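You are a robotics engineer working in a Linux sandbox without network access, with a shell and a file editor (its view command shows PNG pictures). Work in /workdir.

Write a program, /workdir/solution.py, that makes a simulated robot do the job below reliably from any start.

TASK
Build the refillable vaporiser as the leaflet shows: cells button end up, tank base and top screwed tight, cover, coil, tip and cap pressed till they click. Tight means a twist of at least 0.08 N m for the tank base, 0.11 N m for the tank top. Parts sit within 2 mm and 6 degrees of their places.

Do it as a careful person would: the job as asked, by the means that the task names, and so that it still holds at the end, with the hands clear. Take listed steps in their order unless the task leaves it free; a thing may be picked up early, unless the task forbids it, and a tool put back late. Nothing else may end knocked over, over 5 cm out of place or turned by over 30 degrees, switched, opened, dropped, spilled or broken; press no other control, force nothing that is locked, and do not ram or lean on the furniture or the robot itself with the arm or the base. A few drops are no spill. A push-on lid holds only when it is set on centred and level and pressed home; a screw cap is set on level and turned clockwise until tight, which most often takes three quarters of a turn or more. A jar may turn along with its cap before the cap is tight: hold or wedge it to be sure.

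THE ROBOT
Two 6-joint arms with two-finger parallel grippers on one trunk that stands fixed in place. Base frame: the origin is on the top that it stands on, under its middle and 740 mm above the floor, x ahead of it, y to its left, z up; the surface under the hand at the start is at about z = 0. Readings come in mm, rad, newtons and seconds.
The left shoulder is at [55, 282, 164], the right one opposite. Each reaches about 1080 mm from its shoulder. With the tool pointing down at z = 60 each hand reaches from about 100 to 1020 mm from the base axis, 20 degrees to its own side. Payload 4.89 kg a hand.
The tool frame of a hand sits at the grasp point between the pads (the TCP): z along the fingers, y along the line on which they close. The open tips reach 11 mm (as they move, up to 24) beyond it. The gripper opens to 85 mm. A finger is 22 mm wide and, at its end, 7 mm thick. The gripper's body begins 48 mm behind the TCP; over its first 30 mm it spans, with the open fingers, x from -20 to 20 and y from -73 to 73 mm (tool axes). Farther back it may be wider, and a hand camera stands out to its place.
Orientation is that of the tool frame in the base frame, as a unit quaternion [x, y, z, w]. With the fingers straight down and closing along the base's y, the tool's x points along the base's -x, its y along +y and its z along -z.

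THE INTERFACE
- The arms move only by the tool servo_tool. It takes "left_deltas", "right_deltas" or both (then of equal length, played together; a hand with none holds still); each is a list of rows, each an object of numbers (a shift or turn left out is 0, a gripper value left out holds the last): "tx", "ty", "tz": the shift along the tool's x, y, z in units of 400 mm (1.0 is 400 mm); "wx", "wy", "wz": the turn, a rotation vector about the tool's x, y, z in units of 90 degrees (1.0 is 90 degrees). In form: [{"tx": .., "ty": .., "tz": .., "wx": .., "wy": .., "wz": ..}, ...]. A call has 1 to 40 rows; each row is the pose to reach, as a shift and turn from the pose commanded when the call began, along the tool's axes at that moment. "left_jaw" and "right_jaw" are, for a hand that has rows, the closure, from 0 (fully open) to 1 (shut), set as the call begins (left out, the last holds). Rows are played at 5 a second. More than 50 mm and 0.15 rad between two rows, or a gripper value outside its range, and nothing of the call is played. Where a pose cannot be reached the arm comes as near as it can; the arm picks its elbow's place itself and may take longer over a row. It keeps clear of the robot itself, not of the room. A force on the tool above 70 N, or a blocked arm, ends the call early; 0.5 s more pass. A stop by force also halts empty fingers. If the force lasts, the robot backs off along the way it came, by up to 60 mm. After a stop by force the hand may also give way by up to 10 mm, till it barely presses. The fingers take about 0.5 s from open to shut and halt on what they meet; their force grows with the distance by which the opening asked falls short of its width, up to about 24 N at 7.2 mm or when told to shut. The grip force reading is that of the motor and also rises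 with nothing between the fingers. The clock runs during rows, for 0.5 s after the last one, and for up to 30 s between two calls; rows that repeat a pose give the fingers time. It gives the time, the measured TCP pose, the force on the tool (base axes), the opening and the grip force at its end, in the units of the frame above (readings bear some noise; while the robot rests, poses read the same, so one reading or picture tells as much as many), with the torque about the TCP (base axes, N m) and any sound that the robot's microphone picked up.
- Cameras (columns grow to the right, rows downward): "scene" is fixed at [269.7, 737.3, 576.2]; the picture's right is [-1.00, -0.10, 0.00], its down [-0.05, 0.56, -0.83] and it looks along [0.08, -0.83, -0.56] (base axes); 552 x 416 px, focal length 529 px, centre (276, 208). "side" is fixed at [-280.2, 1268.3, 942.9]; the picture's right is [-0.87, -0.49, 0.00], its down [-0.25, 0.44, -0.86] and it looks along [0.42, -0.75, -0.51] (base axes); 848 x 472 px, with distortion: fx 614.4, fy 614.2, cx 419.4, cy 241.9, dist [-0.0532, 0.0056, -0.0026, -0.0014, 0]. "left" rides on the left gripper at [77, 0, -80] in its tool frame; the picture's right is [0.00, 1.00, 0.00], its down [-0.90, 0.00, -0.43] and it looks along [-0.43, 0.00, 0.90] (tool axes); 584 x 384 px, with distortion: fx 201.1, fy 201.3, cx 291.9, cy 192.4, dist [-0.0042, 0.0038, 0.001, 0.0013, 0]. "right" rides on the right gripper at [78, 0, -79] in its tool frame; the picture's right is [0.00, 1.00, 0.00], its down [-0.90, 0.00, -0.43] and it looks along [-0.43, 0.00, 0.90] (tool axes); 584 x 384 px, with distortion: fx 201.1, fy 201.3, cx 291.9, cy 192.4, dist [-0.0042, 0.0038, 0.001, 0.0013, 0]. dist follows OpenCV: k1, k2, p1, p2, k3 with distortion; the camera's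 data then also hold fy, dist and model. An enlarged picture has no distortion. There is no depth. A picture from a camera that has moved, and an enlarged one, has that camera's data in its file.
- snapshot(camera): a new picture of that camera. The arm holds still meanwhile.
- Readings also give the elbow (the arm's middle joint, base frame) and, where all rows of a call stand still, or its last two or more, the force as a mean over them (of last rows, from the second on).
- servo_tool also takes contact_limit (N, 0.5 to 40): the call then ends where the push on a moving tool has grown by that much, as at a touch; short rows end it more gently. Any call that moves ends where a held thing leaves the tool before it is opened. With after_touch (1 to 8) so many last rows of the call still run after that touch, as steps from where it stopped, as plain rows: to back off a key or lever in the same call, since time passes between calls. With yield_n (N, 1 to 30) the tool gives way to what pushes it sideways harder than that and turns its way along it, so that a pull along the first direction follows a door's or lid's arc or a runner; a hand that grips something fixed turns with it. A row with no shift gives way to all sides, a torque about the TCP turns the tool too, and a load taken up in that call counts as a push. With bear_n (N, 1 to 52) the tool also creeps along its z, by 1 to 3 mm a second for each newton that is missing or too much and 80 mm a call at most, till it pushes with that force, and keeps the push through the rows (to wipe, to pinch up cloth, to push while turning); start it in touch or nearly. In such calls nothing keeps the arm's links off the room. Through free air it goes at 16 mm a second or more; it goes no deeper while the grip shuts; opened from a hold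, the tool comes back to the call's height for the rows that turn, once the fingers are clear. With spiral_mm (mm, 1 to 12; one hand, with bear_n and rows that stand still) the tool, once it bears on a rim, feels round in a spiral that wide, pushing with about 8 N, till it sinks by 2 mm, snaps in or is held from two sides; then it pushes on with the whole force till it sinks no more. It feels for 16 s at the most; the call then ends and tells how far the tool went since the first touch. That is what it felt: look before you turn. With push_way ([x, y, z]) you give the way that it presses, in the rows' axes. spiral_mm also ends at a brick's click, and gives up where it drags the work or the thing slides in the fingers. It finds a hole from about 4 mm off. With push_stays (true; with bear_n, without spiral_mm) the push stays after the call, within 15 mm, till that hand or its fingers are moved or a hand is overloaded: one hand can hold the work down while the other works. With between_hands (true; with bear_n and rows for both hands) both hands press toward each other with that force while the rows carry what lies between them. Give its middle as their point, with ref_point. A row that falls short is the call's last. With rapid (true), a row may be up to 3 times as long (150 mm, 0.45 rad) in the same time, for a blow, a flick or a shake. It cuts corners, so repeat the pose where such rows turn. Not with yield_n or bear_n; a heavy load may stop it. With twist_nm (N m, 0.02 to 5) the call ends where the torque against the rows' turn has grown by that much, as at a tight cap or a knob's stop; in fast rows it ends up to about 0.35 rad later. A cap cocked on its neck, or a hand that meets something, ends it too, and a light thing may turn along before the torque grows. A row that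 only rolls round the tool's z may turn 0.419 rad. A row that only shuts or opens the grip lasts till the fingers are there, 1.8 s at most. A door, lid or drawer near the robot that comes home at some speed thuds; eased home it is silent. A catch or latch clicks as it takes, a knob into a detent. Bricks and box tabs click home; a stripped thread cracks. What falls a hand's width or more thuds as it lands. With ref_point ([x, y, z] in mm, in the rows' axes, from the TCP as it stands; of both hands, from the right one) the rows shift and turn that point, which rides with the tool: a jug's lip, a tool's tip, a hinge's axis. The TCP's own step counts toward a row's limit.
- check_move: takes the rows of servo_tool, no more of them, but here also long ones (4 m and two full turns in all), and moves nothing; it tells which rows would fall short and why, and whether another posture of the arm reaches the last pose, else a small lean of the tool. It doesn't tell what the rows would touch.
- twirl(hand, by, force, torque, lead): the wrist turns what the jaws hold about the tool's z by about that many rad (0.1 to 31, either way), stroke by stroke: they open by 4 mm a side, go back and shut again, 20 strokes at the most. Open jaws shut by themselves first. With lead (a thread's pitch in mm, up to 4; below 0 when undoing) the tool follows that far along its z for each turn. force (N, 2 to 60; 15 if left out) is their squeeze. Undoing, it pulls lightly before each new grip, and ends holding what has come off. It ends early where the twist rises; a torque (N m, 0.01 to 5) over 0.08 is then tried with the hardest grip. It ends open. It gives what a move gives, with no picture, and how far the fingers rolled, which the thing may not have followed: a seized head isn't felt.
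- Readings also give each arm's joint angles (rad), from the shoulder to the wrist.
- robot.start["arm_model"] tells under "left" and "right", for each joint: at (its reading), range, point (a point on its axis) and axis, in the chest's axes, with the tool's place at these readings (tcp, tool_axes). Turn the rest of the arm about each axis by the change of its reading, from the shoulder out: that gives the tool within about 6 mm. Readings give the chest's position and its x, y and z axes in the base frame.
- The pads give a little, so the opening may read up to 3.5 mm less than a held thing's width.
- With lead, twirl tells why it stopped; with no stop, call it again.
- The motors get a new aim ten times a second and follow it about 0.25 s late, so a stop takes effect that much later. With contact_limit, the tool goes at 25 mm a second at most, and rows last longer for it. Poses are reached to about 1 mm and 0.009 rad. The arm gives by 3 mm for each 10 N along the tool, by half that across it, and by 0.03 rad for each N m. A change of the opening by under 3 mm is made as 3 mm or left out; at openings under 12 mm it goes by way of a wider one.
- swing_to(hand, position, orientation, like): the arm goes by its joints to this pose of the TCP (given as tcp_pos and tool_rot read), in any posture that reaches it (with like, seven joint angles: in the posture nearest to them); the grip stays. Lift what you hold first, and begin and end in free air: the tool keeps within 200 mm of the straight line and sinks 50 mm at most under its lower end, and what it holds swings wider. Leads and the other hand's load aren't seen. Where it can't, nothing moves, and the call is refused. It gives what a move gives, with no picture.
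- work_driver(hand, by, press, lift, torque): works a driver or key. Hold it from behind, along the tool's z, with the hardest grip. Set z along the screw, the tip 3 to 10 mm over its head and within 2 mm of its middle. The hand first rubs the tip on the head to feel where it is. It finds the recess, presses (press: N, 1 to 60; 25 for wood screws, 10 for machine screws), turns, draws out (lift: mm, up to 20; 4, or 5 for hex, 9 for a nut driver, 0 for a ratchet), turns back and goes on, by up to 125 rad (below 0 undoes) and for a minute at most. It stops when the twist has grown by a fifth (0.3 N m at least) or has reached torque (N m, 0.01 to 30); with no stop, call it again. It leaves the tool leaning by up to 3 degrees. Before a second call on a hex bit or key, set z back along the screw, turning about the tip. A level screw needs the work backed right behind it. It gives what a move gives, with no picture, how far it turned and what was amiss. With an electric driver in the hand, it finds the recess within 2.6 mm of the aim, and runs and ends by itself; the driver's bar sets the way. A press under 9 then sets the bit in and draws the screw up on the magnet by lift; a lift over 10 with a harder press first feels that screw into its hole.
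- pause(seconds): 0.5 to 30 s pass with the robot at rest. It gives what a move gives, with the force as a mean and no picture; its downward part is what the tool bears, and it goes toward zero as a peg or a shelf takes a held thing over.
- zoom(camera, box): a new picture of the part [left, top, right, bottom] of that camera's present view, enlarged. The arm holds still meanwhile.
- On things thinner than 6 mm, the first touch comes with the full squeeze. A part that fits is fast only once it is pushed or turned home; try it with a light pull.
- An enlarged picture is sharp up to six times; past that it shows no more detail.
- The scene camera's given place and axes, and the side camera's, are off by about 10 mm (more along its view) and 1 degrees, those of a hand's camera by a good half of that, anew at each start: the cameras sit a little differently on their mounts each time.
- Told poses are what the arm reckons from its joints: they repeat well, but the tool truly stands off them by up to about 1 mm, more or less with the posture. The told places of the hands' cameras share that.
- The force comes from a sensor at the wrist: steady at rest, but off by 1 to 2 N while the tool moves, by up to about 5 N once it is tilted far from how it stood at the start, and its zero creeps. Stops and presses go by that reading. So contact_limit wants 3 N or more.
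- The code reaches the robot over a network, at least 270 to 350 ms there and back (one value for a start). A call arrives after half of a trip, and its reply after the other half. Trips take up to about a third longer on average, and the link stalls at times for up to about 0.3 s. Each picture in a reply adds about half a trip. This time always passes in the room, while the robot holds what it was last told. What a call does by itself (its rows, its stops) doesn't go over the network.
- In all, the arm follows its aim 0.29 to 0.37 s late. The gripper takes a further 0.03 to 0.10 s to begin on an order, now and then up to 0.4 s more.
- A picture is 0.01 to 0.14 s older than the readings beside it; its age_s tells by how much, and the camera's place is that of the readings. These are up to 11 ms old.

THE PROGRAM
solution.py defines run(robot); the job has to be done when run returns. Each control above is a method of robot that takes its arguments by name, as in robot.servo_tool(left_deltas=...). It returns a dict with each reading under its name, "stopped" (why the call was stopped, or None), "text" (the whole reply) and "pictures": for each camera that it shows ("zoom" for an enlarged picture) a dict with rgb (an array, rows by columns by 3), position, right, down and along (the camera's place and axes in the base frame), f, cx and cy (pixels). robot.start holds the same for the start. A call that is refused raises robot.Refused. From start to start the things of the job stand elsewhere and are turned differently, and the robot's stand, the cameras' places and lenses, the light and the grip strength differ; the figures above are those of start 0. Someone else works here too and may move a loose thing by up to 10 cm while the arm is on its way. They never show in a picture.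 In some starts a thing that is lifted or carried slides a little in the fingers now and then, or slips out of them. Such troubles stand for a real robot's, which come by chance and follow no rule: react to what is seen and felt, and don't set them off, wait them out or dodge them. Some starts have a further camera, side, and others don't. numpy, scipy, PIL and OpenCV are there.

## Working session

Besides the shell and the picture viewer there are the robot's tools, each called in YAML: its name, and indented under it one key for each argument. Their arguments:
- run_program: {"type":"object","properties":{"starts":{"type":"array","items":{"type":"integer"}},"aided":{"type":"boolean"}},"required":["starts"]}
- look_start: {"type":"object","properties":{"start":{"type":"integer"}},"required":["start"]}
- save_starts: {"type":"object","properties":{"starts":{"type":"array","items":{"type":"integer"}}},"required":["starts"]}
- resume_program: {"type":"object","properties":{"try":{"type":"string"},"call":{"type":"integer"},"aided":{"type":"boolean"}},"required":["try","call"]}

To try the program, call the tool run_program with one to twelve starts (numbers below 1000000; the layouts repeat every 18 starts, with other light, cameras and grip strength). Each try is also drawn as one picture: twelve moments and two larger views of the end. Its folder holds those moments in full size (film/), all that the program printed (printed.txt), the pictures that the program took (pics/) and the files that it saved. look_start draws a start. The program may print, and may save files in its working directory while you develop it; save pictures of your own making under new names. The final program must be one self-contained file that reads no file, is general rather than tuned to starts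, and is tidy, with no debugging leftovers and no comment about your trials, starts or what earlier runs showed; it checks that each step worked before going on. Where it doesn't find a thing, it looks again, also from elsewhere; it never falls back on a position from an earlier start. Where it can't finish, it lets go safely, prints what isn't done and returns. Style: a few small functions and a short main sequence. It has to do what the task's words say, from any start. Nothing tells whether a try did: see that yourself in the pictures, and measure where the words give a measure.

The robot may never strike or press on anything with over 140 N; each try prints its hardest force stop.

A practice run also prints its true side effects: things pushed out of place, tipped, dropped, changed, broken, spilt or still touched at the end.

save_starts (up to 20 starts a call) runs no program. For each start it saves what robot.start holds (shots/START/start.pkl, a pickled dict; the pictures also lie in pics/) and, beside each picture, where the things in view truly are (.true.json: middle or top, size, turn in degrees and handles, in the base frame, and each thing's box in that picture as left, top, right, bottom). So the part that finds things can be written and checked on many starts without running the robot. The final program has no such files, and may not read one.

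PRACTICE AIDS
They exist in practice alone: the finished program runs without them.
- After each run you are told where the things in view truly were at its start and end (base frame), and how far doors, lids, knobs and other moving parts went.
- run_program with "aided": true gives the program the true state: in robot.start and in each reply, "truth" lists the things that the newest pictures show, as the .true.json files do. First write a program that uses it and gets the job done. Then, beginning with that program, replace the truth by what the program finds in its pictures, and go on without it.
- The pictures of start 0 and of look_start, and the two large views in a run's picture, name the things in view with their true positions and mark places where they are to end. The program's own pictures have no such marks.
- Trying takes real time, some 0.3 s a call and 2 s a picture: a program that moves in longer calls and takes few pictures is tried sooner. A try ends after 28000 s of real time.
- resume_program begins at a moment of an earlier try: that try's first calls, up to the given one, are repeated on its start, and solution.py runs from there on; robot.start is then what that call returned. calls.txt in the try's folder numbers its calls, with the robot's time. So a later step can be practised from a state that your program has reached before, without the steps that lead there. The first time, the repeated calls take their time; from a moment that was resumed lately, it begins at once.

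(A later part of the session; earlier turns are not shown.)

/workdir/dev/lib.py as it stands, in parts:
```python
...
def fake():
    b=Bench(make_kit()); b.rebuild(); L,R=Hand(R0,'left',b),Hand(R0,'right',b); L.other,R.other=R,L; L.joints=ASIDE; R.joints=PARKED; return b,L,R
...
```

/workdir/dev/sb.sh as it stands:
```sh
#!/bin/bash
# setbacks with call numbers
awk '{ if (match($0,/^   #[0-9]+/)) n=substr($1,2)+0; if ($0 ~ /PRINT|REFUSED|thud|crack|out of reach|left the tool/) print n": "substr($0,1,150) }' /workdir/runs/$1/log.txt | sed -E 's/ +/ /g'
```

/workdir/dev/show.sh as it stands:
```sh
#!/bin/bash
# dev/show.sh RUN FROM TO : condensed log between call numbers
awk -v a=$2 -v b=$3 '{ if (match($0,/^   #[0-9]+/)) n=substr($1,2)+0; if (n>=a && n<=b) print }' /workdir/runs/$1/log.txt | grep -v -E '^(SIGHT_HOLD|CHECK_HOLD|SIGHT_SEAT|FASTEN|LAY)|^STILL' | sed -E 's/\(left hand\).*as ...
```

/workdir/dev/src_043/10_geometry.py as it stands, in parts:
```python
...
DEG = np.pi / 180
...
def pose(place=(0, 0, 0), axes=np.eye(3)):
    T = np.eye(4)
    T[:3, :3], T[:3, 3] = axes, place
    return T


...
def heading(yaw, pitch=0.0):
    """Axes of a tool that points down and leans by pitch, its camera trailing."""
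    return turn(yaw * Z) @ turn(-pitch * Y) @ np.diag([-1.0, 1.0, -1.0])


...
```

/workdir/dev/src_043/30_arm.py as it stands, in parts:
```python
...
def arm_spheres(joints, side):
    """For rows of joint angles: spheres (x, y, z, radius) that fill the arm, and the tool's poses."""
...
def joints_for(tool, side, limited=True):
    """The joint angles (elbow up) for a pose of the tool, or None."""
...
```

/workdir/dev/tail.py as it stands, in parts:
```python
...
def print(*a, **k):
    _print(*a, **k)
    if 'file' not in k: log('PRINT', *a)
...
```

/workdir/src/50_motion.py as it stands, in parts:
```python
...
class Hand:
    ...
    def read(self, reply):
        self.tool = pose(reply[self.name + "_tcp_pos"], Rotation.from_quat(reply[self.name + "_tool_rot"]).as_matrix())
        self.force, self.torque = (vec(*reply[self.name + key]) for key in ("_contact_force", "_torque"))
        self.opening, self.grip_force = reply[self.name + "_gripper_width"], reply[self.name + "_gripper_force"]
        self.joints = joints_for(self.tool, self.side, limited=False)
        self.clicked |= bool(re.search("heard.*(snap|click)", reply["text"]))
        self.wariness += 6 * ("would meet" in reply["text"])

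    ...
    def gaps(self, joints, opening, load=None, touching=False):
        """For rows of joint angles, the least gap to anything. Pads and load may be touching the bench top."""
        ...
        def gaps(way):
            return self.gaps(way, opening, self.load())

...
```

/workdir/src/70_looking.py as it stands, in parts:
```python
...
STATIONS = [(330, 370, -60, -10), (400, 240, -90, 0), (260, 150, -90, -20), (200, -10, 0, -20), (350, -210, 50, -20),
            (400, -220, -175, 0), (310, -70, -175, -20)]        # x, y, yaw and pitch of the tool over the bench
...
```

run_program:
  starts: [56,70,71,63,61,66,58,59]
  aided: true

```text
start 56: the program ran to its end; ended at 1069 s after 534 calls; force stops 0; side effects: none; picture: runs/044_start56/film.png
truly, at the start (base frame, mm): vaporiser body middle [256.0, 112.0, 38.0], turned -58.0 degrees; battery cell middle [272.0, 200.0, 33.0], turned 115.0 degrees; battery cell middle [408.0, 95.0, 33.0], turned -95.0 degrees; air ring middle [334.0, -79.0, 17.0], turned -90.0 degrees; seal ring middle [334.0, -131.0, 16.0], turned -90.0 degrees; tank tube middle [470.0, 67.0, 13.0], turned -39.0 degrees; cell cover middle [447.0, -12.0, 8.0], turned 94.0 degrees; tank base middle [352.0, -220.0, 15.0], turned -71.0 degrees; heating coil middle [300.0, 27.0, 6.0], turned -60.0 degrees; tank top middle [574.0, -209.0, 12.0], turned -86.0 degrees; drip tip middle [364.0, 141.0, 8.0], turned -123.0 degrees; dust cap middle [274.0, -237.0, 7.0], turned 28.0 degrees; leaflet middle [614.0, 41.0, 133.0], turned -89.0 degrees; dosing plunger middle [384.0, 406.0, 63.0], turned -90.0 degrees; dosing plunger middle [384.0, 450.0, 63.0], turned -90.0 degrees; dosing plunger middle [384.0,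 494.0, 63.0], turned -90.0 degrees
truly, at the end (base frame, mm): vaporiser body middle [261.0, 109.0, 38.0], turned -58.0 degrees; battery cell middle [259.0, 113.0, 39.0], turned 149.0 degrees; battery cell middle [246.0, 133.0, 39.0], turned -95.0 degrees; air ring middle [274.0, 88.0, 89.0], turned -43.0 degrees; seal ring middle [275.0, 88.0, 95.0], turned -113.0 degrees; tank tube middle [274.0, 88.0, 110.0], turned -7.0 degrees; cell cover middle [252.0, 123.0, 68.0], turned 122.0 degrees; tank base middle [275.0, 88.0, 87.0], turned -68.0 degrees; heating coil middle [275.0, 88.0, 106.0], turned 37.0 degrees; tank top middle [275.0, 88.0, 123.0], turned 1.0 degrees; drip tip middle [275.0, 88.0, 140.0], turned -99.0 degrees; dust cap middle [275.0, 88.0, 147.0], turned 89.0 degrees; leaflet middle [614.0, 41.0, 133.0], turned -89.0 degrees; dosing plunger middle [384.0, 406.0, 63.0], turned -90.0 degrees; thumb nut middle [294.0, 415.0, 9.0], turned -90.0 degrees; dosing plunger middle [384.0, 450.0, 63.0], turned -90.0 degrees
The vaporiser is built.

start 70: the program ran to its end; ended at 1556 s after 712 calls; force stops 0; side effects: none; picture: runs/044_start70/film.png
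truly, at the start (base frame, mm): vaporiser body middle [268.0, 42.0, 38.0], turned -45.0 degrees; battery cell middle [318.0, 223.0, 33.0], turned 138.0 degrees; battery cell middle [107.0, 53.0, 33.0], turned 53.0 degrees; air ring middle [234.0, -179.0, 17.0], turned -90.0 degrees; seal ring middle [234.0, -231.0, 16.0], turned -86.0 degrees; tank tube middle [26.0, -145.0, 13.0], turned 98.0 degrees; cell cover middle [73.0, -67.0, 8.0], turned 146.0 degrees; tank base middle [334.0, -62.0, 15.0], turned -54.0 degrees; heating coil middle [110.0, -4.0, 6.0], turned -76.0 degrees; tank top middle [202.0, -34.0, 12.0], turned -171.0 degrees; drip tip middle [277.0, -89.0, 8.0], turned 8.0 degrees; dust cap middle [430.0, -268.0, 7.0], turned -16.0 degrees; leaflet middle [487.0, 3.0, 133.0], turned -92.0 degrees; dosing plunger middle [284.0, 306.0, 63.0], turned -90.0 degrees; dosing plunger middle [284.0, 350.0, 63.0], turned -90.0 degrees; dosing plunger middle [284.0, 394.0, 63.0], turned -90.0 degrees
truly, at the end (base frame, mm): vaporiser body middle [425.0, 279.0, 38.0], turned -90.0 degrees; battery cell middle [424.0, 284.0, 39.0], turned -173.0 degrees; battery cell middle [425.0, 307.0, 39.0], turned 98.0 degrees; air ring middle [425.0, 254.0, 89.0], turned -89.0 degrees; seal ring middle [424.0, 254.0, 95.0], turned 6.0 degrees; tank tube middle [425.0, 254.0, 110.0], turned -160.0 degrees; cell cover middle [425.0, 295.0, 68.0], turned 90.0 degrees; tank base middle [425.0, 254.0, 87.0], turned -53.0 degrees; heating coil middle [425.0, 254.0, 106.0], turned 46.0 degrees; tank top middle [425.0, 254.0, 123.0], turned -109.0 degrees; drip tip middle [425.0, 254.0, 140.0], turned -70.0 degrees; dust cap middle [425.0, 254.0, 147.0], turned 46.0 degrees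; dosing plunger middle [284.0, 306.0, 63.0], turned -90.0 degrees; dosing plunger middle [284.0, 350.0, 63.0], turned -90.0 degrees; dosing plunger middle [284.0, 394.0, 63.0], turned -90.0 degrees; leaflet middle [487.0, 3.0, 133.0], turned -92.0 degrees
Setback: the left arm fell short: stopped in row 26 (left hand): the held thing left the tool; the commanded pose is now the measured one
The vaporiser is built.

start 71: the program ran to its end; ended at 1558 s after 771 calls; force stops 0; side effects: none; picture: runs/044_start71/film.png
truly, at the start (base frame, mm): vaporiser body middle [232.0, 103.0, 38.0], turned -104.0 degrees; battery cell middle [267.0, 285.0, 33.0], turned 126.0 degrees; battery cell middle [303.0, 141.0, 33.0], turned -132.0 degrees; air ring middle [284.0, -79.0, 17.0], turned -90.0 degrees; seal ring middle [284.0, -131.0, 16.0], turned -90.0 degrees; tank tube middle [367.0, 73.0, 13.0], turned 57.0 degrees; cell cover middle [95.0, -84.0, 8.0], turned -55.0 degrees; tank base middle [403.0, -4.0, 15.0], turned 18.0 degrees; heating coil middle [181.0, -11.0, 6.0], turned -119.0 degrees; tank top middle [196.0, -90.0, 12.0], turned -118.0 degrees; drip tip middle [91.0, 57.0, 8.0], turned 142.0 degrees; dust cap middle [338.0, 20.0, 7.0], turned 99.0 degrees; leaflet middle [559.0, -3.0, 133.0], turned -91.0 degrees; dosing plunger middle [334.0, 406.0, 63.0], turned -90.0 degrees; dosing plunger middle [334.0, 450.0, 63.0], turned -90.0 degrees
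truly, at the end (base frame, mm): vaporiser body middle [242.0, 96.0, 38.0], turned -120.0 degrees; battery cell middle [256.0, 120.0, 39.0], turned 82.0 degrees; battery cell middle [245.0, 100.0, 39.0], turned 122.0 degrees; air ring middle [230.0, 74.0, 89.0], turned -135.0 degrees; seal ring middle [229.0, 74.0, 95.0], turned -15.0 degrees; tank tube middle [230.0, 74.0, 110.0], turned 168.0 degrees; cell cover middle [250.0, 110.0, 68.0], turned -120.0 degrees; tank base middle [229.0, 74.0, 87.0], turned 33.0 degrees; heating coil middle [229.0, 74.0, 106.0], turned 105.0 degrees; tank top middle [229.0, 74.0, 123.0], turned -127.0 degrees; drip tip middle [229.0, 74.0, 140.0], turned 48.0 degrees; dust cap middle [229.0, 74.0, 147.0], turned 132.0 degrees; leaflet middle [559.0, -3.0, 133.0], turned -91.0 degrees; dosing plunger middle [334.0, 406.0, 63.0], turned -90.0 degrees; thumb nut middle [244.0, 415.0, 9.0], turned -90.0 degrees; dosing plunger middle [334.0, 450.0, 63.0], turned -90.0 degrees
Setback: the left arm fell short: stopped in row 4 (left hand): the held thing left the tool; the commanded pose is now the measured one
Setback: the tube has moved
Setback: the tube is not where it was seen
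Setback: the tube is not on its seat
The vaporiser is built.

start 63: the program ran to its end; ended at 1517 s after 714 calls; force stops 0; side effects: none; picture: runs/044_start63/film.png
truly, at the start (base frame, mm): vaporiser body middle [25.0, -204.0, 38.0], turned 71.0 degrees; battery cell middle [286.0, 327.0, 9.0], turned 179.0 degrees; battery cell middle [238.0, 39.0, 33.0], turned -85.0 degrees; air ring middle [234.0, -79.0, 17.0], turned -90.0 degrees; seal ring middle [234.0, -131.0, 16.0], turned -90.0 degrees; tank tube middle [122.0, 98.0, 13.0], turned 102.0 degrees; cell cover middle [11.0, 197.0, 8.0], turned -30.0 degrees; tank base middle [119.0, -231.0, 15.0], turned -51.0 degrees; heating coil middle [222.0, -221.0, 6.0], turned 61.0 degrees; tank top middle [298.0, 57.0, 12.0], turned -154.0 degrees; drip tip middle [188.0, -114.0, 8.0], turned -32.0 degrees; dust cap middle [137.0, -164.0, 7.0], turned 20.0 degrees; leaflet middle [517.0, 8.0, 133.0], turned -93.0 degrees
truly, at the end (base frame, mm): vaporiser body middle [28.0, -207.0, 38.0], turned 75.0 degrees; battery cell middle [20.0, -235.0, 39.0], turned -54.0 degrees; air ring middle [34.0, -183.0, 89.0], turned -104.0 degrees; seal ring middle [34.0, -183.0, 95.0], turned -148.0 degrees; tank tube middle [34.0, -183.0, 110.0], turned 57.0 degrees; cell cover middle [23.0, -223.0, 68.0], turned 76.0 degrees; tank base middle [34.0, -183.0, 87.0], turned -80.0 degrees; heating coil middle [34.0, -183.0, 106.0], turned -56.0 degrees; tank top middle [34.0, -183.0, 123.0], turned -159.0 degrees; drip tip middle [34.0, -183.0, 140.0], turned -48.0 degrees; dust cap middle [56.0, -208.0, 11.0], turned 123.0 degrees
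Setback: the left arm fell short: stopped in row 10 (left hand): the held thing left the tool; the commanded pose is now the measured one
Setback: the drip tip has slipped out
Setback: the left arm fell short: stopped in row 11 (left hand): the held thing left the tool; the commanded pose is now the measured one
Setback: the dust cap is not on its seat
Setback: too little of the bench can be seen
Setback: too little of the bench can be seen
Setback: too little of the bench can be seen
Setback: too little of the bench can be seen
Setback: too little of the bench can be seen
Setback: too little of the bench can be seen
Setback: too little of the bench can be seen
Setback: too little of the bench can be seen
Setback: too little of the bench can be seen
Setback: too little of the bench can be seen
Setback: too little of the bench can be seen
Setback: too little of the bench can be seen
Setback: too little of the bench can be seen
Setback: too little of the bench can be seen
Setback: too little of the bench can be seen
Setback: too little of the bench can be seen
Setback: too little of the bench can be seen
Setback: too little of the bench can be seen
Setback: too little of the bench can be seen
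Setback: too little of the bench can be seen
Setback: too little of the bench can be seen
Setback: too little of the bench can be seen
Setback: too little of the bench can be seen
Setback: too little of the bench can be seen
Setback: too little of the bench can be seen
Setback: too little of the bench can be seen
Setback: too little of the bench can be seen
Setback: too little of the bench can be seen
Not done: dust cap

start 61: the program ran to its end; ended at 2814 s after 1465 calls; force stops 0; side effects: none; picture: runs/044_start61/film.png
truly, at the start (base frame, mm): vaporiser body middle [160.0, 22.0, 38.0], turned 24.0 degrees; battery cell middle [388.0, 10.0, 33.0], turned -75.0 degrees; battery cell middle [214.0, 96.0, 33.0], turned 111.0 degrees; air ring middle [284.0, -229.0, 17.0], turned -90.0 degrees; seal ring middle [284.0, -281.0, 16.0], turned -90.0 degrees; tank tube middle [269.0, 62.0, 13.0], turned -67.0 degrees; cell cover middle [346.0, -57.0, 8.0], turned 32.0 degrees; tank base middle [254.0, -2.0, 15.0], turned -172.0 degrees; tank top middle [236.0, -152.0, 12.0], turned -179.0 degrees; drip tip middle [166.0, -191.0, 8.0], turned -119.0 degrees; leaflet middle [555.0, -7.0, 133.0], turned -83.0 degrees; dosing plunger middle [334.0, 256.0, 63.0], turned -90.0 degrees; dosing plunger middle [334.0, 300.0, 63.0], turned -90.0 degrees; dosing plunger middle [334.0, 344.0, 63.0], turned -90.0 degrees; thumb nut middle [244.0, 265.0, 9.0], turned -90.0 degrees
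truly, at the end (base frame, mm): vaporiser body middle [161.0, 23.0, 38.0], turned 21.0 degrees; battery cell middle [157.0, 21.0, 39.0], turned -104.0 degrees; battery cell middle [135.0, 13.0, 39.0], turned 87.0 degrees; air ring middle [185.0, 32.0, 89.0], turned -106.0 degrees; seal ring middle [278.0, -283.0, 14.0], turned -77.0 degrees; tank tube middle [269.0, 62.0, 13.0], turned -67.0 degrees; cell cover middle [146.0, 17.0, 68.0], turned 21.0 degrees; tank base middle [185.0, 32.0, 87.0], turned -166.0 degrees; heating coil middle [185.0, 32.0, 106.0], turned -170.0 degrees; tank top middle [236.0, -152.0, 12.0], turned -179.0 degrees; drip tip middle [166.0, -191.0, 8.0], turned -119.0 degrees; dust cap middle [270.0, -456.0, 7.0], turned 73.0 degrees; leaflet middle [555.0, -7.0, 133.0], turned -83.0 degrees; dosing plunger middle [334.0, 256.0, 63.0], turned -90.0 degrees; dosing plunger middle [334.0, 300.0, 63.0], turned -90.0 degrees; thumb nut middle [244.0, 265.0, 9.0], turned -90.0 degrees
Setback: the left arm fell short: stopped in row 6 (left hand): the held thing left the tool; the commanded pose is now the measured one
Setback: there is no way to take the coil
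Setback: the coil is not where it was seen
Setback: there is no way to take the coil
Setback: the fingers missed the seal ring
Setback: the seal ring is not where it was seen
Setback: the seal ring is not where it was seen
Not done: seal ring, tube, tank top, drip tip, dust cap

start 66: the program ran to its end; ended at 1558 s after 697 calls; force stops 0; side effects: none; picture: runs/044_start66/film.png
truly, at the start (base frame, mm): vaporiser body middle [277.0, 17.0, 38.0], turned 28.0 degrees; battery cell middle [230.0, 151.0, 33.0], turned -22.0 degrees; battery cell middle [165.0, -83.0, 33.0], turned 99.0 degrees; air ring middle [234.0, -179.0, 17.0], turned -90.0 degrees; seal ring middle [234.0, -231.0, 16.0], turned -90.0 degrees; tank tube middle [100.0, -102.0, 13.0], turned -90.0 degrees; cell cover middle [102.0, 106.0, 8.0], turned 52.0 degrees; tank base middle [291.0, -87.0, 15.0], turned 62.0 degrees; heating coil middle [158.0, -291.0, 6.0], turned -56.0 degrees; tank top middle [83.0, -189.0, 12.0], turned -52.0 degrees; drip tip middle [139.0, -181.0, 8.0], turned -85.0 degrees; dust cap middle [-29.0, -207.0, 7.0], turned -95.0 degrees; leaflet middle [505.0, 13.0, 133.0], turned -97.0 degrees; dosing plunger middle [284.0, 306.0, 63.0], turned -90.0 degrees
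truly, at the end (base frame, mm): vaporiser body middle [279.0, 15.0, 38.0], turned 34.0 degrees; battery cell middle [256.0, 0.0, 39.0], turned -3.0 degrees; battery cell middle [276.0, 13.0, 39.0], turned 133.0 degrees; air ring middle [300.0, 30.0, 89.0], turned -146.0 degrees; seal ring middle [300.0, 29.0, 95.0], turned -55.0 degrees; tank tube middle [300.0, 29.0, 110.0], turned -154.0 degrees; cell cover middle [266.0, 6.0, 68.0], turned -146.0 degrees; tank base middle [300.0, 30.0, 87.0], turned 111.0 degrees; tank top middle [300.0, 30.0, 123.0], turned -107.0 degrees; drip tip middle [300.0, 30.0, 140.0], turned -174.0 degrees; dust cap middle [300.0, 30.0, 147.0], turned -91.0 degrees; leaflet middle [505.0, 13.0, 133.0], turned -97.0 degrees; dosing plunger middle [284.0, 306.0, 63.0], turned -99.0 degrees; thumb nut middle [194.0, 315.0, 9.0], turned -90.0 degrees
Setback: the tube has moved
Setback: the left arm finds no free way
Setback: the left arm finds no free way
The vaporiser is built.

start 58: the program ran to its end; ended at 1435 s after 621 calls; force stops 0; side effects: none; picture: runs/044_start58/film.png
truly, at the start (base frame, mm): vaporiser body middle [351.0, 21.0, 38.0], turned 108.0 degrees; battery cell middle [252.0, 211.0, 33.0], turned 112.0 degrees; battery cell middle [278.0, 0.0, 33.0], turned -154.0 degrees; air ring middle [284.0, -129.0, 17.0], turned -90.0 degrees; seal ring middle [284.0, -181.0, 16.0], turned -90.0 degrees; tank tube middle [172.0, 215.0, 13.0], turned -78.0 degrees; cell cover middle [157.0, -4.0, 8.0], turned -89.0 degrees; tank base middle [183.0, -168.0, 15.0], turned 97.0 degrees; heating coil middle [314.0, -259.0, 6.0], turned 74.0 degrees; tank top middle [224.0, -110.0, 12.0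], turned -159.0 degrees; drip tip middle [232.0, -275.0, 8.0], turned -100.0 degrees; dust cap middle [310.0, -72.0, 7.0], turned -146.0 degrees; leaflet middle [549.0, 43.0, 133.0], turned -89.0 degrees; dosing plunger middle [334.0, 356.0, 63.0], turned -90.0 degrees; dosing plunger middle [334.0, 400.0, 63.0], turned -90.0 degrees; dosing plunger middle [334.0, 444.0, 63.0], turned -90.0 degrees
truly, at the end (base frame, mm): vaporiser body middle [352.0, 19.0, 38.0], turned 106.0 degrees; battery cell middle [360.0, -8.0, 39.0], turned 127.0 degrees; battery cell middle [354.0, 15.0, 39.0], turned -124.0 degrees; air ring middle [346.0, 43.0, 89.0], turned -91.0 degrees; seal ring middle [346.0, 44.0, 95.0], turned -34.0 degrees; tank tube middle [346.0, 43.0, 110.0], turned -104.0 degrees; cell cover middle [357.0, 3.0, 68.0], turned -75.0 degrees; tank base middle [346.0, 43.0, 87.0], turned 112.0 degrees; heating coil middle [346.0, 43.0, 106.0], turned -176.0 degrees; tank top middle [346.0, 43.0, 123.0], turned -145.0 degrees; drip tip middle [346.0, 44.0, 140.0], turned -117.0 degrees; dust cap middle [281.0, 7.0, 7.0], turned -154.0 degrees; dosing plunger middle [334.0, 356.0, 63.0], turned -90.0 degrees; dosing plunger middle [334.0, 400.0, 63.0], turned -90.0 degrees; dosing plunger middle [334.0, 444.0, 63.0], turned -90.0 degrees; thumb nut middle [244.0, 365.0, 9.0], turned -90.0 degrees
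Setback: the dust cap has moved
Setback: too little of the bench can be seen
Setback: too little of the bench can be seen
Setback: too little of the bench can be seen
Setback: too little of the bench can be seen
Setback: too little of the bench can be seen
Setback: too little of the bench can be seen
Setback: too little of the bench can be seen
Setback: too little of the bench can be seen
Setback: too little of the bench can be seen
Setback: too little of the bench can be seen
Setback: too little of the bench can be seen
Setback: too little of the bench can be seen
Setback: too little of the bench can be seen
Setback: too little of the bench can be seen
Setback: too little of the bench can be seen
Setback: too little of the bench can be seen
Setback: too little of the bench can be seen
Setback: too little of the bench can be seen
Setback: too little of the bench can be seen
Setback: too little of the bench can be seen
Setback: too little of the bench can be seen
Setback: too little of the bench can be seen
Setback: too little of the bench can be seen
Setback: too little of the bench can be seen
Setback: too little of the bench can be seen
Setback: too little of the bench can be seen
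Setback: too little of the bench can be seen
Setback: too little of the bench can be seen
Setback: too little of the bench can be seen
Not done: dust cap

start 59: the program ran to its end; ended at 1277 s after 609 calls; force stops 0; side effects: none; picture: runs/044_start59/film.png
truly, at the start (base frame, mm): vaporiser body middle [162.0, 196.0, 38.0], turned 148.0 degrees; battery cell middle [353.0, 190.0, 33.0], turned -129.0 degrees; battery cell middle [180.0, 22.0, 33.0], turned -130.0 degrees; air ring middle [234.0, -179.0, 17.0], turned -90.0 degrees; seal ring middle [234.0, -231.0, 16.0], turned -90.0 degrees; tank tube middle [256.0, -43.0, 13.0], turned 100.0 degrees; cell cover middle [320.0, -1.0, 8.0], turned -95.0 degrees; tank base middle [260.0, -310.0, 15.0], turned 129.0 degrees; heating coil middle [140.0, -28.0, 6.0], turned 118.0 degrees; tank top middle [74.0, -55.0, 12.0], turned -170.0 degrees; drip tip middle [310.0, -88.0, 8.0], turned -151.0 degrees; dust cap middle [134.0, -241.0, 7.0], turned -64.0 degrees; leaflet middle [530.0, -51.0, 133.0], turned -89.0 degrees; leaflet middle [508.0, 565.0, 133.0], turned -90.0 degrees; dosing plunger middle [284.0, 350.0, 63.0], turned -90.0 degrees; dosing plunger middle [284.0, 306.0, 63.0], turned -90.0 degrees
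truly, at the end (base frame, mm): vaporiser body middle [151.0, 188.0, 38.0], turned 116.0 degrees; battery cell middle [153.0, 184.0, 39.0], turned 169.0 degrees; battery cell middle [163.0, 163.0, 39.0], turned -117.0 degrees; air ring middle [139.0, 211.0, 89.0], turned -4.0 degrees; seal ring middle [139.0, 211.0, 95.0], turned -167.0 degrees; tank tube middle [139.0, 211.0, 110.0], turned 96.0 degrees; cell cover middle [158.0, 173.0, 68.0], turned -64.0 degrees; tank base middle [139.0, 211.0, 87.0], turned 156.0 degrees; heating coil middle [139.0, 211.0, 106.0], turned 2.0 degrees; tank top middle [139.0, 211.0, 123.0], turned -128.0 degrees; drip tip middle [139.0, 211.0, 140.0], turned -54.0 degrees; dust cap middle [139.0, 211.0, 147.0], turned 25.0 degrees; dosing plunger middle [284.0, 306.0, 63.0], turned -90.0 degrees; dosing plunger middle [284.0, 350.0, 63.0], turned -90.0 degrees; thumb nut middle [194.0, 315.0, 9.0], turned -90.0 degrees; dosing plunger middle [284.0, 394.0, 63.0], turned -90.0 degrees
The vaporiser is built.
```

```bash
cd /workdir; for s in 63 58 61 71 66 70; do echo == $s; dev/sb.sh 044_start$s | uniq -f1 | head -12; done; grep -l "leant\|hardest press" runs/044*/log.txt
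```

```text
== 63
199: #199 t414 l20 p 137.8 -108.8 175.7 F 0.1 -0.4 0.3 Tz -0.01 w 22.7 0.1 heard: thud | stopped in row 10 the held thing left the tool
199: PRINT Setback: the left arm fell short: stopped in row 10 (left hand): the held thing left the tool; the commanded pose is now the measured one
572: PRINT Setback: the drip tip has slipped out
701: #701 t1493 l12 p 35.1 -182.5 206.8 F 0.4 -0.4 0.5 Tz 0.03 w 18.9 0.0 heard: thud | stopped in row 11 the held thing left the tool
701: PRINT Setback: the left arm fell short: stopped in row 11 (left hand): the held thing left the tool; the commanded pose is now the measured one
713: PRINT Setback: the dust cap is not on its seat
714: PRINT Setback: too little of the bench can be seen
714: PRINT Not done: dust cap
== 58
544: PRINT Setback: the dust cap has moved
547: PRINT Setback: too little of the bench can be seen
617: PRINT Not done: dust cap
== 61
80: #80 t155 l14 p 328.8 -0.8 217.9 F 0.2 0.4 0.3 Tz 0.0 w 8.7 0.1 heard: thud | stopped in row 6 the held thing left the tool
80: PRINT Setback: the left arm fell short: stopped in row 6 (left hand): the held thing left the tool; the commanded pose is now the measured one
336: PRINT Setback: there is no way to take the coil
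381: PRINT Setback: the coil is not where it was seen
435: PRINT Setback: there is no way to take the coil
567: PRINT Setback: the fingers missed the seal ring
612: PRINT Setback: the seal ring is not where it was seen
1461: PRINT Not done: seal ring, tube, tank top, drip tip, dust cap
== 71
336: #336 t658 l2 jaw=27.3 p 284.4 -129.9 38 F 0.3 0 0.2 Tz 0.0 w 28.3 3.6 stopped in row 2 the held thing left the tool
349: #349 t685 l2 p 227.4 77.9 125.8 F -0.9 0.1 3.3 Tz 0.01 w 16.8 0.1 stopped in row 2 the held thing left the tool
373: #373 t724 l11 p 371 72.1 186.3 F 0.2 0.9 0.4 Tz -0.01 w 18.8 0.1 stopped in row 4 the held thing left the tool
373: PRINT Setback: the left arm fell short: stopped in row 4 (left hand): the held thing left the tool; the commanded pose is now the measured one
443: PRINT Setback: the tube has moved
489: PRINT Setback: the tube is not where it was seen
546: PRINT Setback: the tube is not on its seat
771: PRINT The vaporiser is built.
== 66
354: PRINT Setback: the tube has moved
580: PRINT Setback: the left arm finds no free way
697: PRINT The vaporiser is built.
== 70
359: #359 t758 l26 p 174 82.2 56.8 F -0.8 -1.4 0.7 Tz 0.1 w 2.2 0.0 stopped in row 26 the held thing left the tool
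359: PRINT Setback: the left arm fell short: stopped in row 26 (left hand): the held thing left the tool; the commanded pose is now the measured one
482: #482 t1027 l2 p 421.1 254.4 126.2 F 0.4 0.4 1.4 Tz 0.01 w 17.0 0.1 stopped in row 2 the held thing left the tool
712: PRINT The vaporiser is built.
runs/044_start66/log.txt
```

```bash
cd /workdir; python - <<'EOF'
exec(open('/workdir/dev/lib.py').read())
b,L,R=fake()
for level in (145,161):
    b.level=level
    print(level,[L.gaps(joints_for(pose((x,y,250),heading(yaw*DEG,p*DEG)),1)[None],85).round(0)[0] for x,y,yaw,p in STATIONS])
arm=arm_spheres(joints_for(pose((200,-10,250),heading(0,-20*DEG)),1),1)[0][0]; print((arm[:,2]-arm[:,3]).round())
EOF
```

```text
145 [np.float64(10.0), np.float64(15.0), np.float64(16.0), np.float64(17.0), np.float64(13.0), np.float64(9.0), np.float64(17.0)]
161 [np.float64(-6.0), np.float64(-1.0), np.float64(-0.0), np.float64(1.0), np.float64(-3.0), np.float64(-7.0), np.float64(1.0)]
[ 98.  98.  98.  10. 161. 214. 267. 320. 373. 427. 480. 528. 528. 528. 534. 524. 515. 505. 495. 486. 476. 466. 455. 455. 455. 455. 443. 460. 446. 399. 352.]
```

```bash
cd /workdir; grep "leant\|hardest press" runs/044_start66/log.txt | head -2 | cut -c1-330; n=$(grep "leant\|hardest press" runs/044_start66/log.txt | head -1 | sed -E 's/ *#([0-9]+).*/\1/'); dev/show.sh 044_start66 $((n-14)) $((n+6)) | grep -v "identify\|fit k" | sed 's/hardest press of base.*//'; echo ......; dev/show.sh 044_start66 570 583 | grep -v "identify\|fit k" | sed 's/hardest press of base.*//'
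```

```text
   #467 t954 l7 contact=4 p 390.3 249.1 44 F 0.2 -2.1 1.5 Tz 0.15 w 29.7 34.4 the left forearm leant on something, up to 103 N | stops so far: 1 | stopped in row 5 the arm was blocked (forearm on something ou
   #468 t956 l2 jaw=42 p 390 249.1 43.6 F -0.5 -1.8 1.1 Tz 0.06 w 42.5 0.1 the left forearm leant on something, up to 107 N | stops so far: 1
 #453 t922 l15 jaw=45 p 147 -171.4 101.4 F 0.4 0.2 0.2 w 45.1 0.1 
 #455 t925 l6 jaw=45 p 218.8 -109.9 48.2 F 0.5 0.4 0.7 w 45.1 0.1 
 measure k[121, 122] tank top 0:0.62 63:0.25 63:0.27 63:0.26 180:0.25 90:0.25 90:0.25 63:0.23 [ 82.7 -189.3 0. ] yaw 0.0 (vs truth@456 [-0.3 -0.3 0. ] tilt 0 yaw -52.0)
 #457 check_move every row is in reach
 grasp building=False pitch -55>-55 w 30.0 at [ 96.9 -189.3 24.4] yaw 0
TAKE
 #458 t933 l12 jaw=42 p 129.7 -189.4 58.7 F 0.1 0.8 0.8 Tz 0.07 w 42.0 0.0 
 #460 t937 l9 contact=5 p 97.1 -190.2 23.9 F 0.3 1 0.2 Tz 0.09 w 42.0 0.1 
 #463 t940 l2 jaw=21 p 97.2 -190.2 23.7 F 0.1 0.7 0.2 Tz 0.07 w 29.9 34.7 
 #464 t942 l6 p 130 -189.4 59.3 F -0.7 1 -1.1 Tz 0.05 w 29.9 33.9 
PUT_DOWN
 #465 t951 l37 p 390.3 249.6 53.1 F -0.1 -1.4 1 Tz 0.09 w 29.9 34.5 
 slide 0.7
 #467 t954 l7 contact=4 p 390.3 249.1 44 F 0.2 -2.1 1.5 Tz 0.15 w 29.7 34.4 the left forearm leant on something, up to 103 N | stops so far: 1 | stopped in row 5 the arm 
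 #468 t956 l2 jaw=42 p 390 249.1 43.6 F -0.5 -1.8 1.1 Tz 0.06 w 42.5 0.1 the left forearm leant on something, up to 107 N | stops so far: 1
 #469 t958 l5 p 367.4 225.6 63.9 F -0.8 -1.3 1.3 w 42.5 0.0 stops so far: 1
 #470 t968 l33 jaw=45 p 369.7 76.9 259 F 0.6 -0.3 1 w 45.5 0.0 stops so far: 1
 search sight_seat body 0.68 off [0.3 0.5 0. ] n 471
 grasp building=True pitch -0>0 w 30.0 at [400.5 259.2 36.8] yaw -15
INSPECT tank top
 #472 t974 l14 jaw=45 p 443.6 185.2 148.1 F 0.6 -0.7 1.3 w 45.5 0.1 stops so far: 1
......
 #570 t1248 l9 contact=5 p 141.5 -166 22.6 F -0.3 -0.5 2.3 Tz 0.09 w 26.8 0.0 stops so far: 1
 #573 t1251 l2 jaw=6 p 141.3 -165.8 22.9 F -1.5 -0.2 3.5 Tz 0.06 w 14.7 26.5 stops so far: 1
 #574 t1253 l6 p 140.6 -132.9 50.5 F -0.6 -1.4 2.1 Tz 0.12 w 14.7 27.2 stops so far: 1
PUT_DOWN
 #575 t1285 l3 p 141.3 -165.9 52.5 F -1.1 0 1.7 Tz 0.16 w 14.7 26.1 stops so far: 1
 slide 0.3
 #577 t1288 l7 contact=4 p 141.2 -165.8 29.6 F -0.8 -0.4 1.8 Tz 0.17 w 14.7 26.4 stops so far: 1
 #578 t1291 l15 contact=3 p 141.2 -165.6 23 F -0.7 -1.1 2.9 Tz 0.15 w 14.7 27.2 stops so far: 1 | stopped in row 10 changed by as much as was asked
 #579 t1292 l2 jaw=27 p 141.2 -165.6 23 F -0.5 -0.8 2.6 Tz 0.13 w 26.8 0.0 stops so far: 1
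 #580 t1295 l6 p 140.9 -133.1 51 F -0.2 -0.9 1.7 w 26.8 0.0 stops so far: 1
PRINT Setback: the left arm finds no free way
RECOVER body
 #581 t1300 l4 p 140.9 -133.4 90.3 F -0.4 -0.1 1.7 Tz 0.08 w 26.8 0.0 stops so far: 1
PRINT Setback: the left arm finds no free way
RECOVER body
 #582 t1306 l4 p 141 -133.5 129.8 F -0.9 -0.5 1.6 Tz 0.13 w 26.8 0.0 stops so far: 1
FIND_PARTS
 #583 t1313 l28 jaw=85 p 314 355.6 249.3 F 0.9 0.1 -0.2 w 85.1 0.1 stops so far: 1
```

```bash
cd /workdir; dev/show.sh 044_start61 555 660 | grep -v "jaw=85" | head -70
```

```text
 #556 t1132 l12 jaw=45 p 282.2 -205.6 150.8 F -0.2 1.3 0.8 w 45.3 0.0 
 #558 t1135 l5 jaw=45 p 281.5 -308.2 124.5 F 0.1 1 0.6 w 45.3 0.0 
 identify seal ring 0.15 [ 280.6 -283.1 14. ] yaw 0.0 (vs truth@559 [ 2.6 -0.1 1.8] tilt 37 yaw -77.0)
 measure k[130, 131] seal ring 0:0.33 0:0.32 [ 280.7 -282.8 14. ] yaw 0.0 (vs truth@559 [2.7 0.2 1.8] tilt 37 yaw -77.0)
 #560 check_move every row is in reach
 grasp building=True pitch -0>0 w 28.8 at [ 280.7 -282.8 37.3] yaw 90
TAKE
 #561 t1138 l5 jaw=40.8 p 281 -282 56.2 F -0.3 0.9 0.8 w 41.2 0.2 
 fit k[132] still_there seal ring borne 0.29 moved [-0.01 0.11 0.05] 0.0deg -> [ 280.7 -282.7 14.1] yaw 0.0 z[-0.0, -0.0, 1.0] (vs truth@562 [2.7 0.3 1.9] tilt 37 yaw -77
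 search still_there seal ring 0.18 off [ 0.6 -0.7 -0.3] n 562
 #563 t1141 l5 contact=5 p 281.2 -282 36.6 F 0 0.5 1.1 w 41.2 0.0 
 fit k[133] still_there seal ring borne 0.29 moved [ 0.02 -0.06 -0.03] 0.0deg -> [ 280.7 -282.8 14. ] yaw 0.0 z[-0.0, -0.0, 1.0] (vs truth@564 [2.7 0.2 1.8] tilt 37 yaw -
 search still_there seal ring 0.18 off [ 1.2 -0.5 -0.2] n 564
 fit k[134] sight_hold seal ring borne 0.25 moved [-0.04 -0.03 0.06] 0.4deg -> [ 280.7 -282.7 13.9] yaw 0.0 z[0.0, -0.007, 1.0] (vs truth@565 [2.7 0.3 1.7] tilt 37 yaw -7
 fit k[135] sight_hold seal ring borne 0.30 moved [-0.03 0.01 -0.06] 0.1deg -> [ 280.7 -282.3 13. ] yaw -0.0 z[0.0, -0.077, 0.997] (vs truth@565 [2.7 0.6 0.8] tilt 37 yaw
 #566 t1144 l2 jaw=27.3 p 281.4 -282 36.8 F 0.6 0.7 1.3 w 27.3 0.0 
 #567 t1146 l2 jaw=40.8 p 281.4 -282 36.8 F -0.1 0.4 0.8 w 41.2 0.1 
PRINT Setback: the fingers missed the seal ring
RECOVER body
 #568 t1147 l4 p 281.3 -281.9 76.5 F -0.1 1 0.3 w 41.2 0.0 
FIND_PARTS
 identify body 0.43 [161.5 22.6 0. ] yaw 19.8 (vs truth@603 [ 0.5 -0.4 0. ] tilt 0 yaw 21.0)
 identify seal ring 0.11 [ 275.9 -282.9 14. ] yaw 0.0 (vs truth@603 [-2.1 0.1 1.8] tilt 37 yaw -77.0)
 identify dust cap 0.51 [ 270. -453.6 0. ] yaw 0.0 (vs truth@603 [0. 2.4 0. ] tilt 0 yaw 73.0)
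 identify drip tip 0.38 [ 160. -199.9 7.5] yaw 60.0 z[0.5, 0.866, 0.0] (vs truth@603 [-0.5 0.7 -0.5] tilt 90 yaw -119.0)
 identify tank top 0.39 [ 236.4 -151.9 0. ] yaw 0.0 (vs truth@603 [0.4 0.1 0. ] tilt 0 yaw -179.0)
 identify tube 0.43 [268.9 62.3 0. ] yaw 0.0 (vs truth@603 [-0.1 0.3 0. ] tilt 0 yaw -67.0)
INSPECT body
 #604 t1228 l30 jaw=45 p 230.6 50.4 255.6 F 0.4 0.3 0.4 w 45.0 0.1 
 #606 t1231 l6 jaw=45 p 134 16.4 229.6 F 0.3 0.6 0.7 w 45.0 0.1 
 identify body 0.42 [161. 22.9 0. ] yaw 20.5 (vs truth@607 [ 0. -0.1 0. ] tilt 0 yaw 21.0)
 measure k[136, 137] body 0:0.77 0:0.57 0:0.30 0:0.19 [161.1 22.7 0. ] yaw 21.1 (vs truth@607 [ 0.1 -0.3 0. ] tilt 0 yaw 21.0)
 #608 t1240 l6 jaw=45 p 253.7 61.6 255.6 F -0.3 0.8 0.6 w 45.0 0.1 
 search sight_seat body 0.72 off [0. 0. 0.] n 609
 fit k[138] sight_seat body borne 0.74 moved [-0.15 0.02 0. ] 0.1deg -> [161. 22.8 0. ] yaw 20.9 (vs truth@609 [-0. -0.2 0. ] tilt 0 yaw 21.0)
 fit k[139] sight_seat body borne 0.72 moved [-0.12 -0.06 0. ] 0.0deg -> [160.9 22.7 0. ] yaw 20.9 (vs truth@609 [-0.1 -0.3 0. ] tilt 0 yaw 21.0)
 grasp building=True pitch -0>0 w 28.8 at [ 275.9 -282.9 37.3] yaw -90
INSPECT seal ring
 #610 t1247 l17 jaw=45 p 278.7 -358.2 152.4 F -0.2 0.9 0.8 w 45.0 0.0 
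 #612 t1250 l5 jaw=45 p 279.1 -254.3 126.1 F -0.2 0.1 0.6 w 45.0 0.0 
 identify seal ring 0.12 [ 279.6 -282.6 0. ] yaw 0.0 (vs truth@613 [ 1.6 0.4 -12.2] tilt 37 yaw -77.0)
 measure k[140, 141] seal ring 0:0.31 0:0.31 None 
PRINT Setback: the seal ring is not where it was seen
RECOVER body
 #614 t1252 l4 p 279.6 -254.5 166.2 F 0.1 0.7 0 w 45.0 0.0 
FIND_PARTS
 identify body 0.41 [161.6 22.6 0. ] yaw 22.4 (vs truth@649 [ 0.6 -0.4 0. ] tilt 0 yaw 21.0)
 identify seal ring 0.08 [ 276.1 -282.9 14. ] yaw 0.0 (vs truth@649 [-1.9 0.1 1.8] tilt 37 yaw -77.0)
 identify dust cap 0.53 [ 269.5 -454. 0. ] yaw 0.0 (vs truth@648 [-0.5 2. 0. ] tilt 0 yaw 73.0)
 identify drip tip 0.24 [ 159.8 -200. 7.5] yaw 62.1 z[0.469, 0.883, 0.0] (vs truth@649 [-1. 0.7 -0.5] tilt 90 yaw -119.0)
 identify tank top 0.45 [ 236. -151.6 0. ] yaw 0.0 (vs truth@649 [-0. 0.4 0. ] tilt 0 yaw -179.0)
 identify tube 0.36 [268.5 62. 0. ] yaw 0.0 (vs truth@649 [-0.5 0. 0. ] tilt 0 yaw -67.0)
INSPECT body
 #650 t1329 l31 jaw=45 p 230.9 54.1 255.4 F 0 0.7 0.6 w 45.0 0.1 
 #652 t1332 l6 jaw=45 p 134.6 14.3 229.6 F 0.3 0.8 0.8 w 45.0 0.0 
 identify body 0.38 [161.2 22.7 0. ] yaw 20.9 (vs truth@653 [ 0.2 -0.3 0. ] tilt 0 yaw 21.0)
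 measure k[142, 143] body 0:0.84 0:0.55 0:0.24 0:0.19 [161.6 22.9 0. ] yaw 21.0 (vs truth@653 [ 0.6 -0.1 0. ] tilt 0 yaw 21.0)
 #654 t1340 l6 jaw=45 p 255.1 62 255.4 F -0.4 0.5 0.7 w 45.0 0.1 
 search sight_seat body 0.70 off [-0.3 0. 0. ] n 655
 fit k[144] sight_seat body borne 0.73 moved [-0.26 -0.03 0. ] 0.2deg -> [161. 22.9 0. ] yaw 21.0 (vs truth@655 [ 0. -0.1 0. ] tilt 0 yaw 21.0)
 fit k[145] sight_seat body borne 0.73 moved [-0.22 -0.08 0. ] 0.0deg -> [160.8 22.8 0. ] yaw 21.0 (vs truth@655 [-0.2 -0.2 0. ] tilt 0 yaw 21.0)
 grasp building=True pitch -0>0 w 28.8 at [ 276.1 -282.9 37.3] yaw -75
INSPECT seal ring
 #656 t1346 l16 jaw=45 p 298.4 -354.4 151.8 F 0 0.9 1.4 w 45.0 0.1 
 #658 t1349 l5 jaw=45 p 272 -255.5 126.5 F -0.2 0.5 0.8 w 45.0 0.1 
 identify seal ring 0.08 [ 279.9 -281.1 14. ] yaw 0.0 (vs truth@659 [1.9 1.9 1.8] tilt 37 yaw -77.0)
 measure k[146, 147] seal ring 0:0.33 0:0.28 None 
PRINT Setback: the seal ring is not where it was seen
RECOVER body
 #660 t1351 l4 p 271.7 -255.4 166.6 F -0.2 0.8 0.3 w 45.0 0.1 
```

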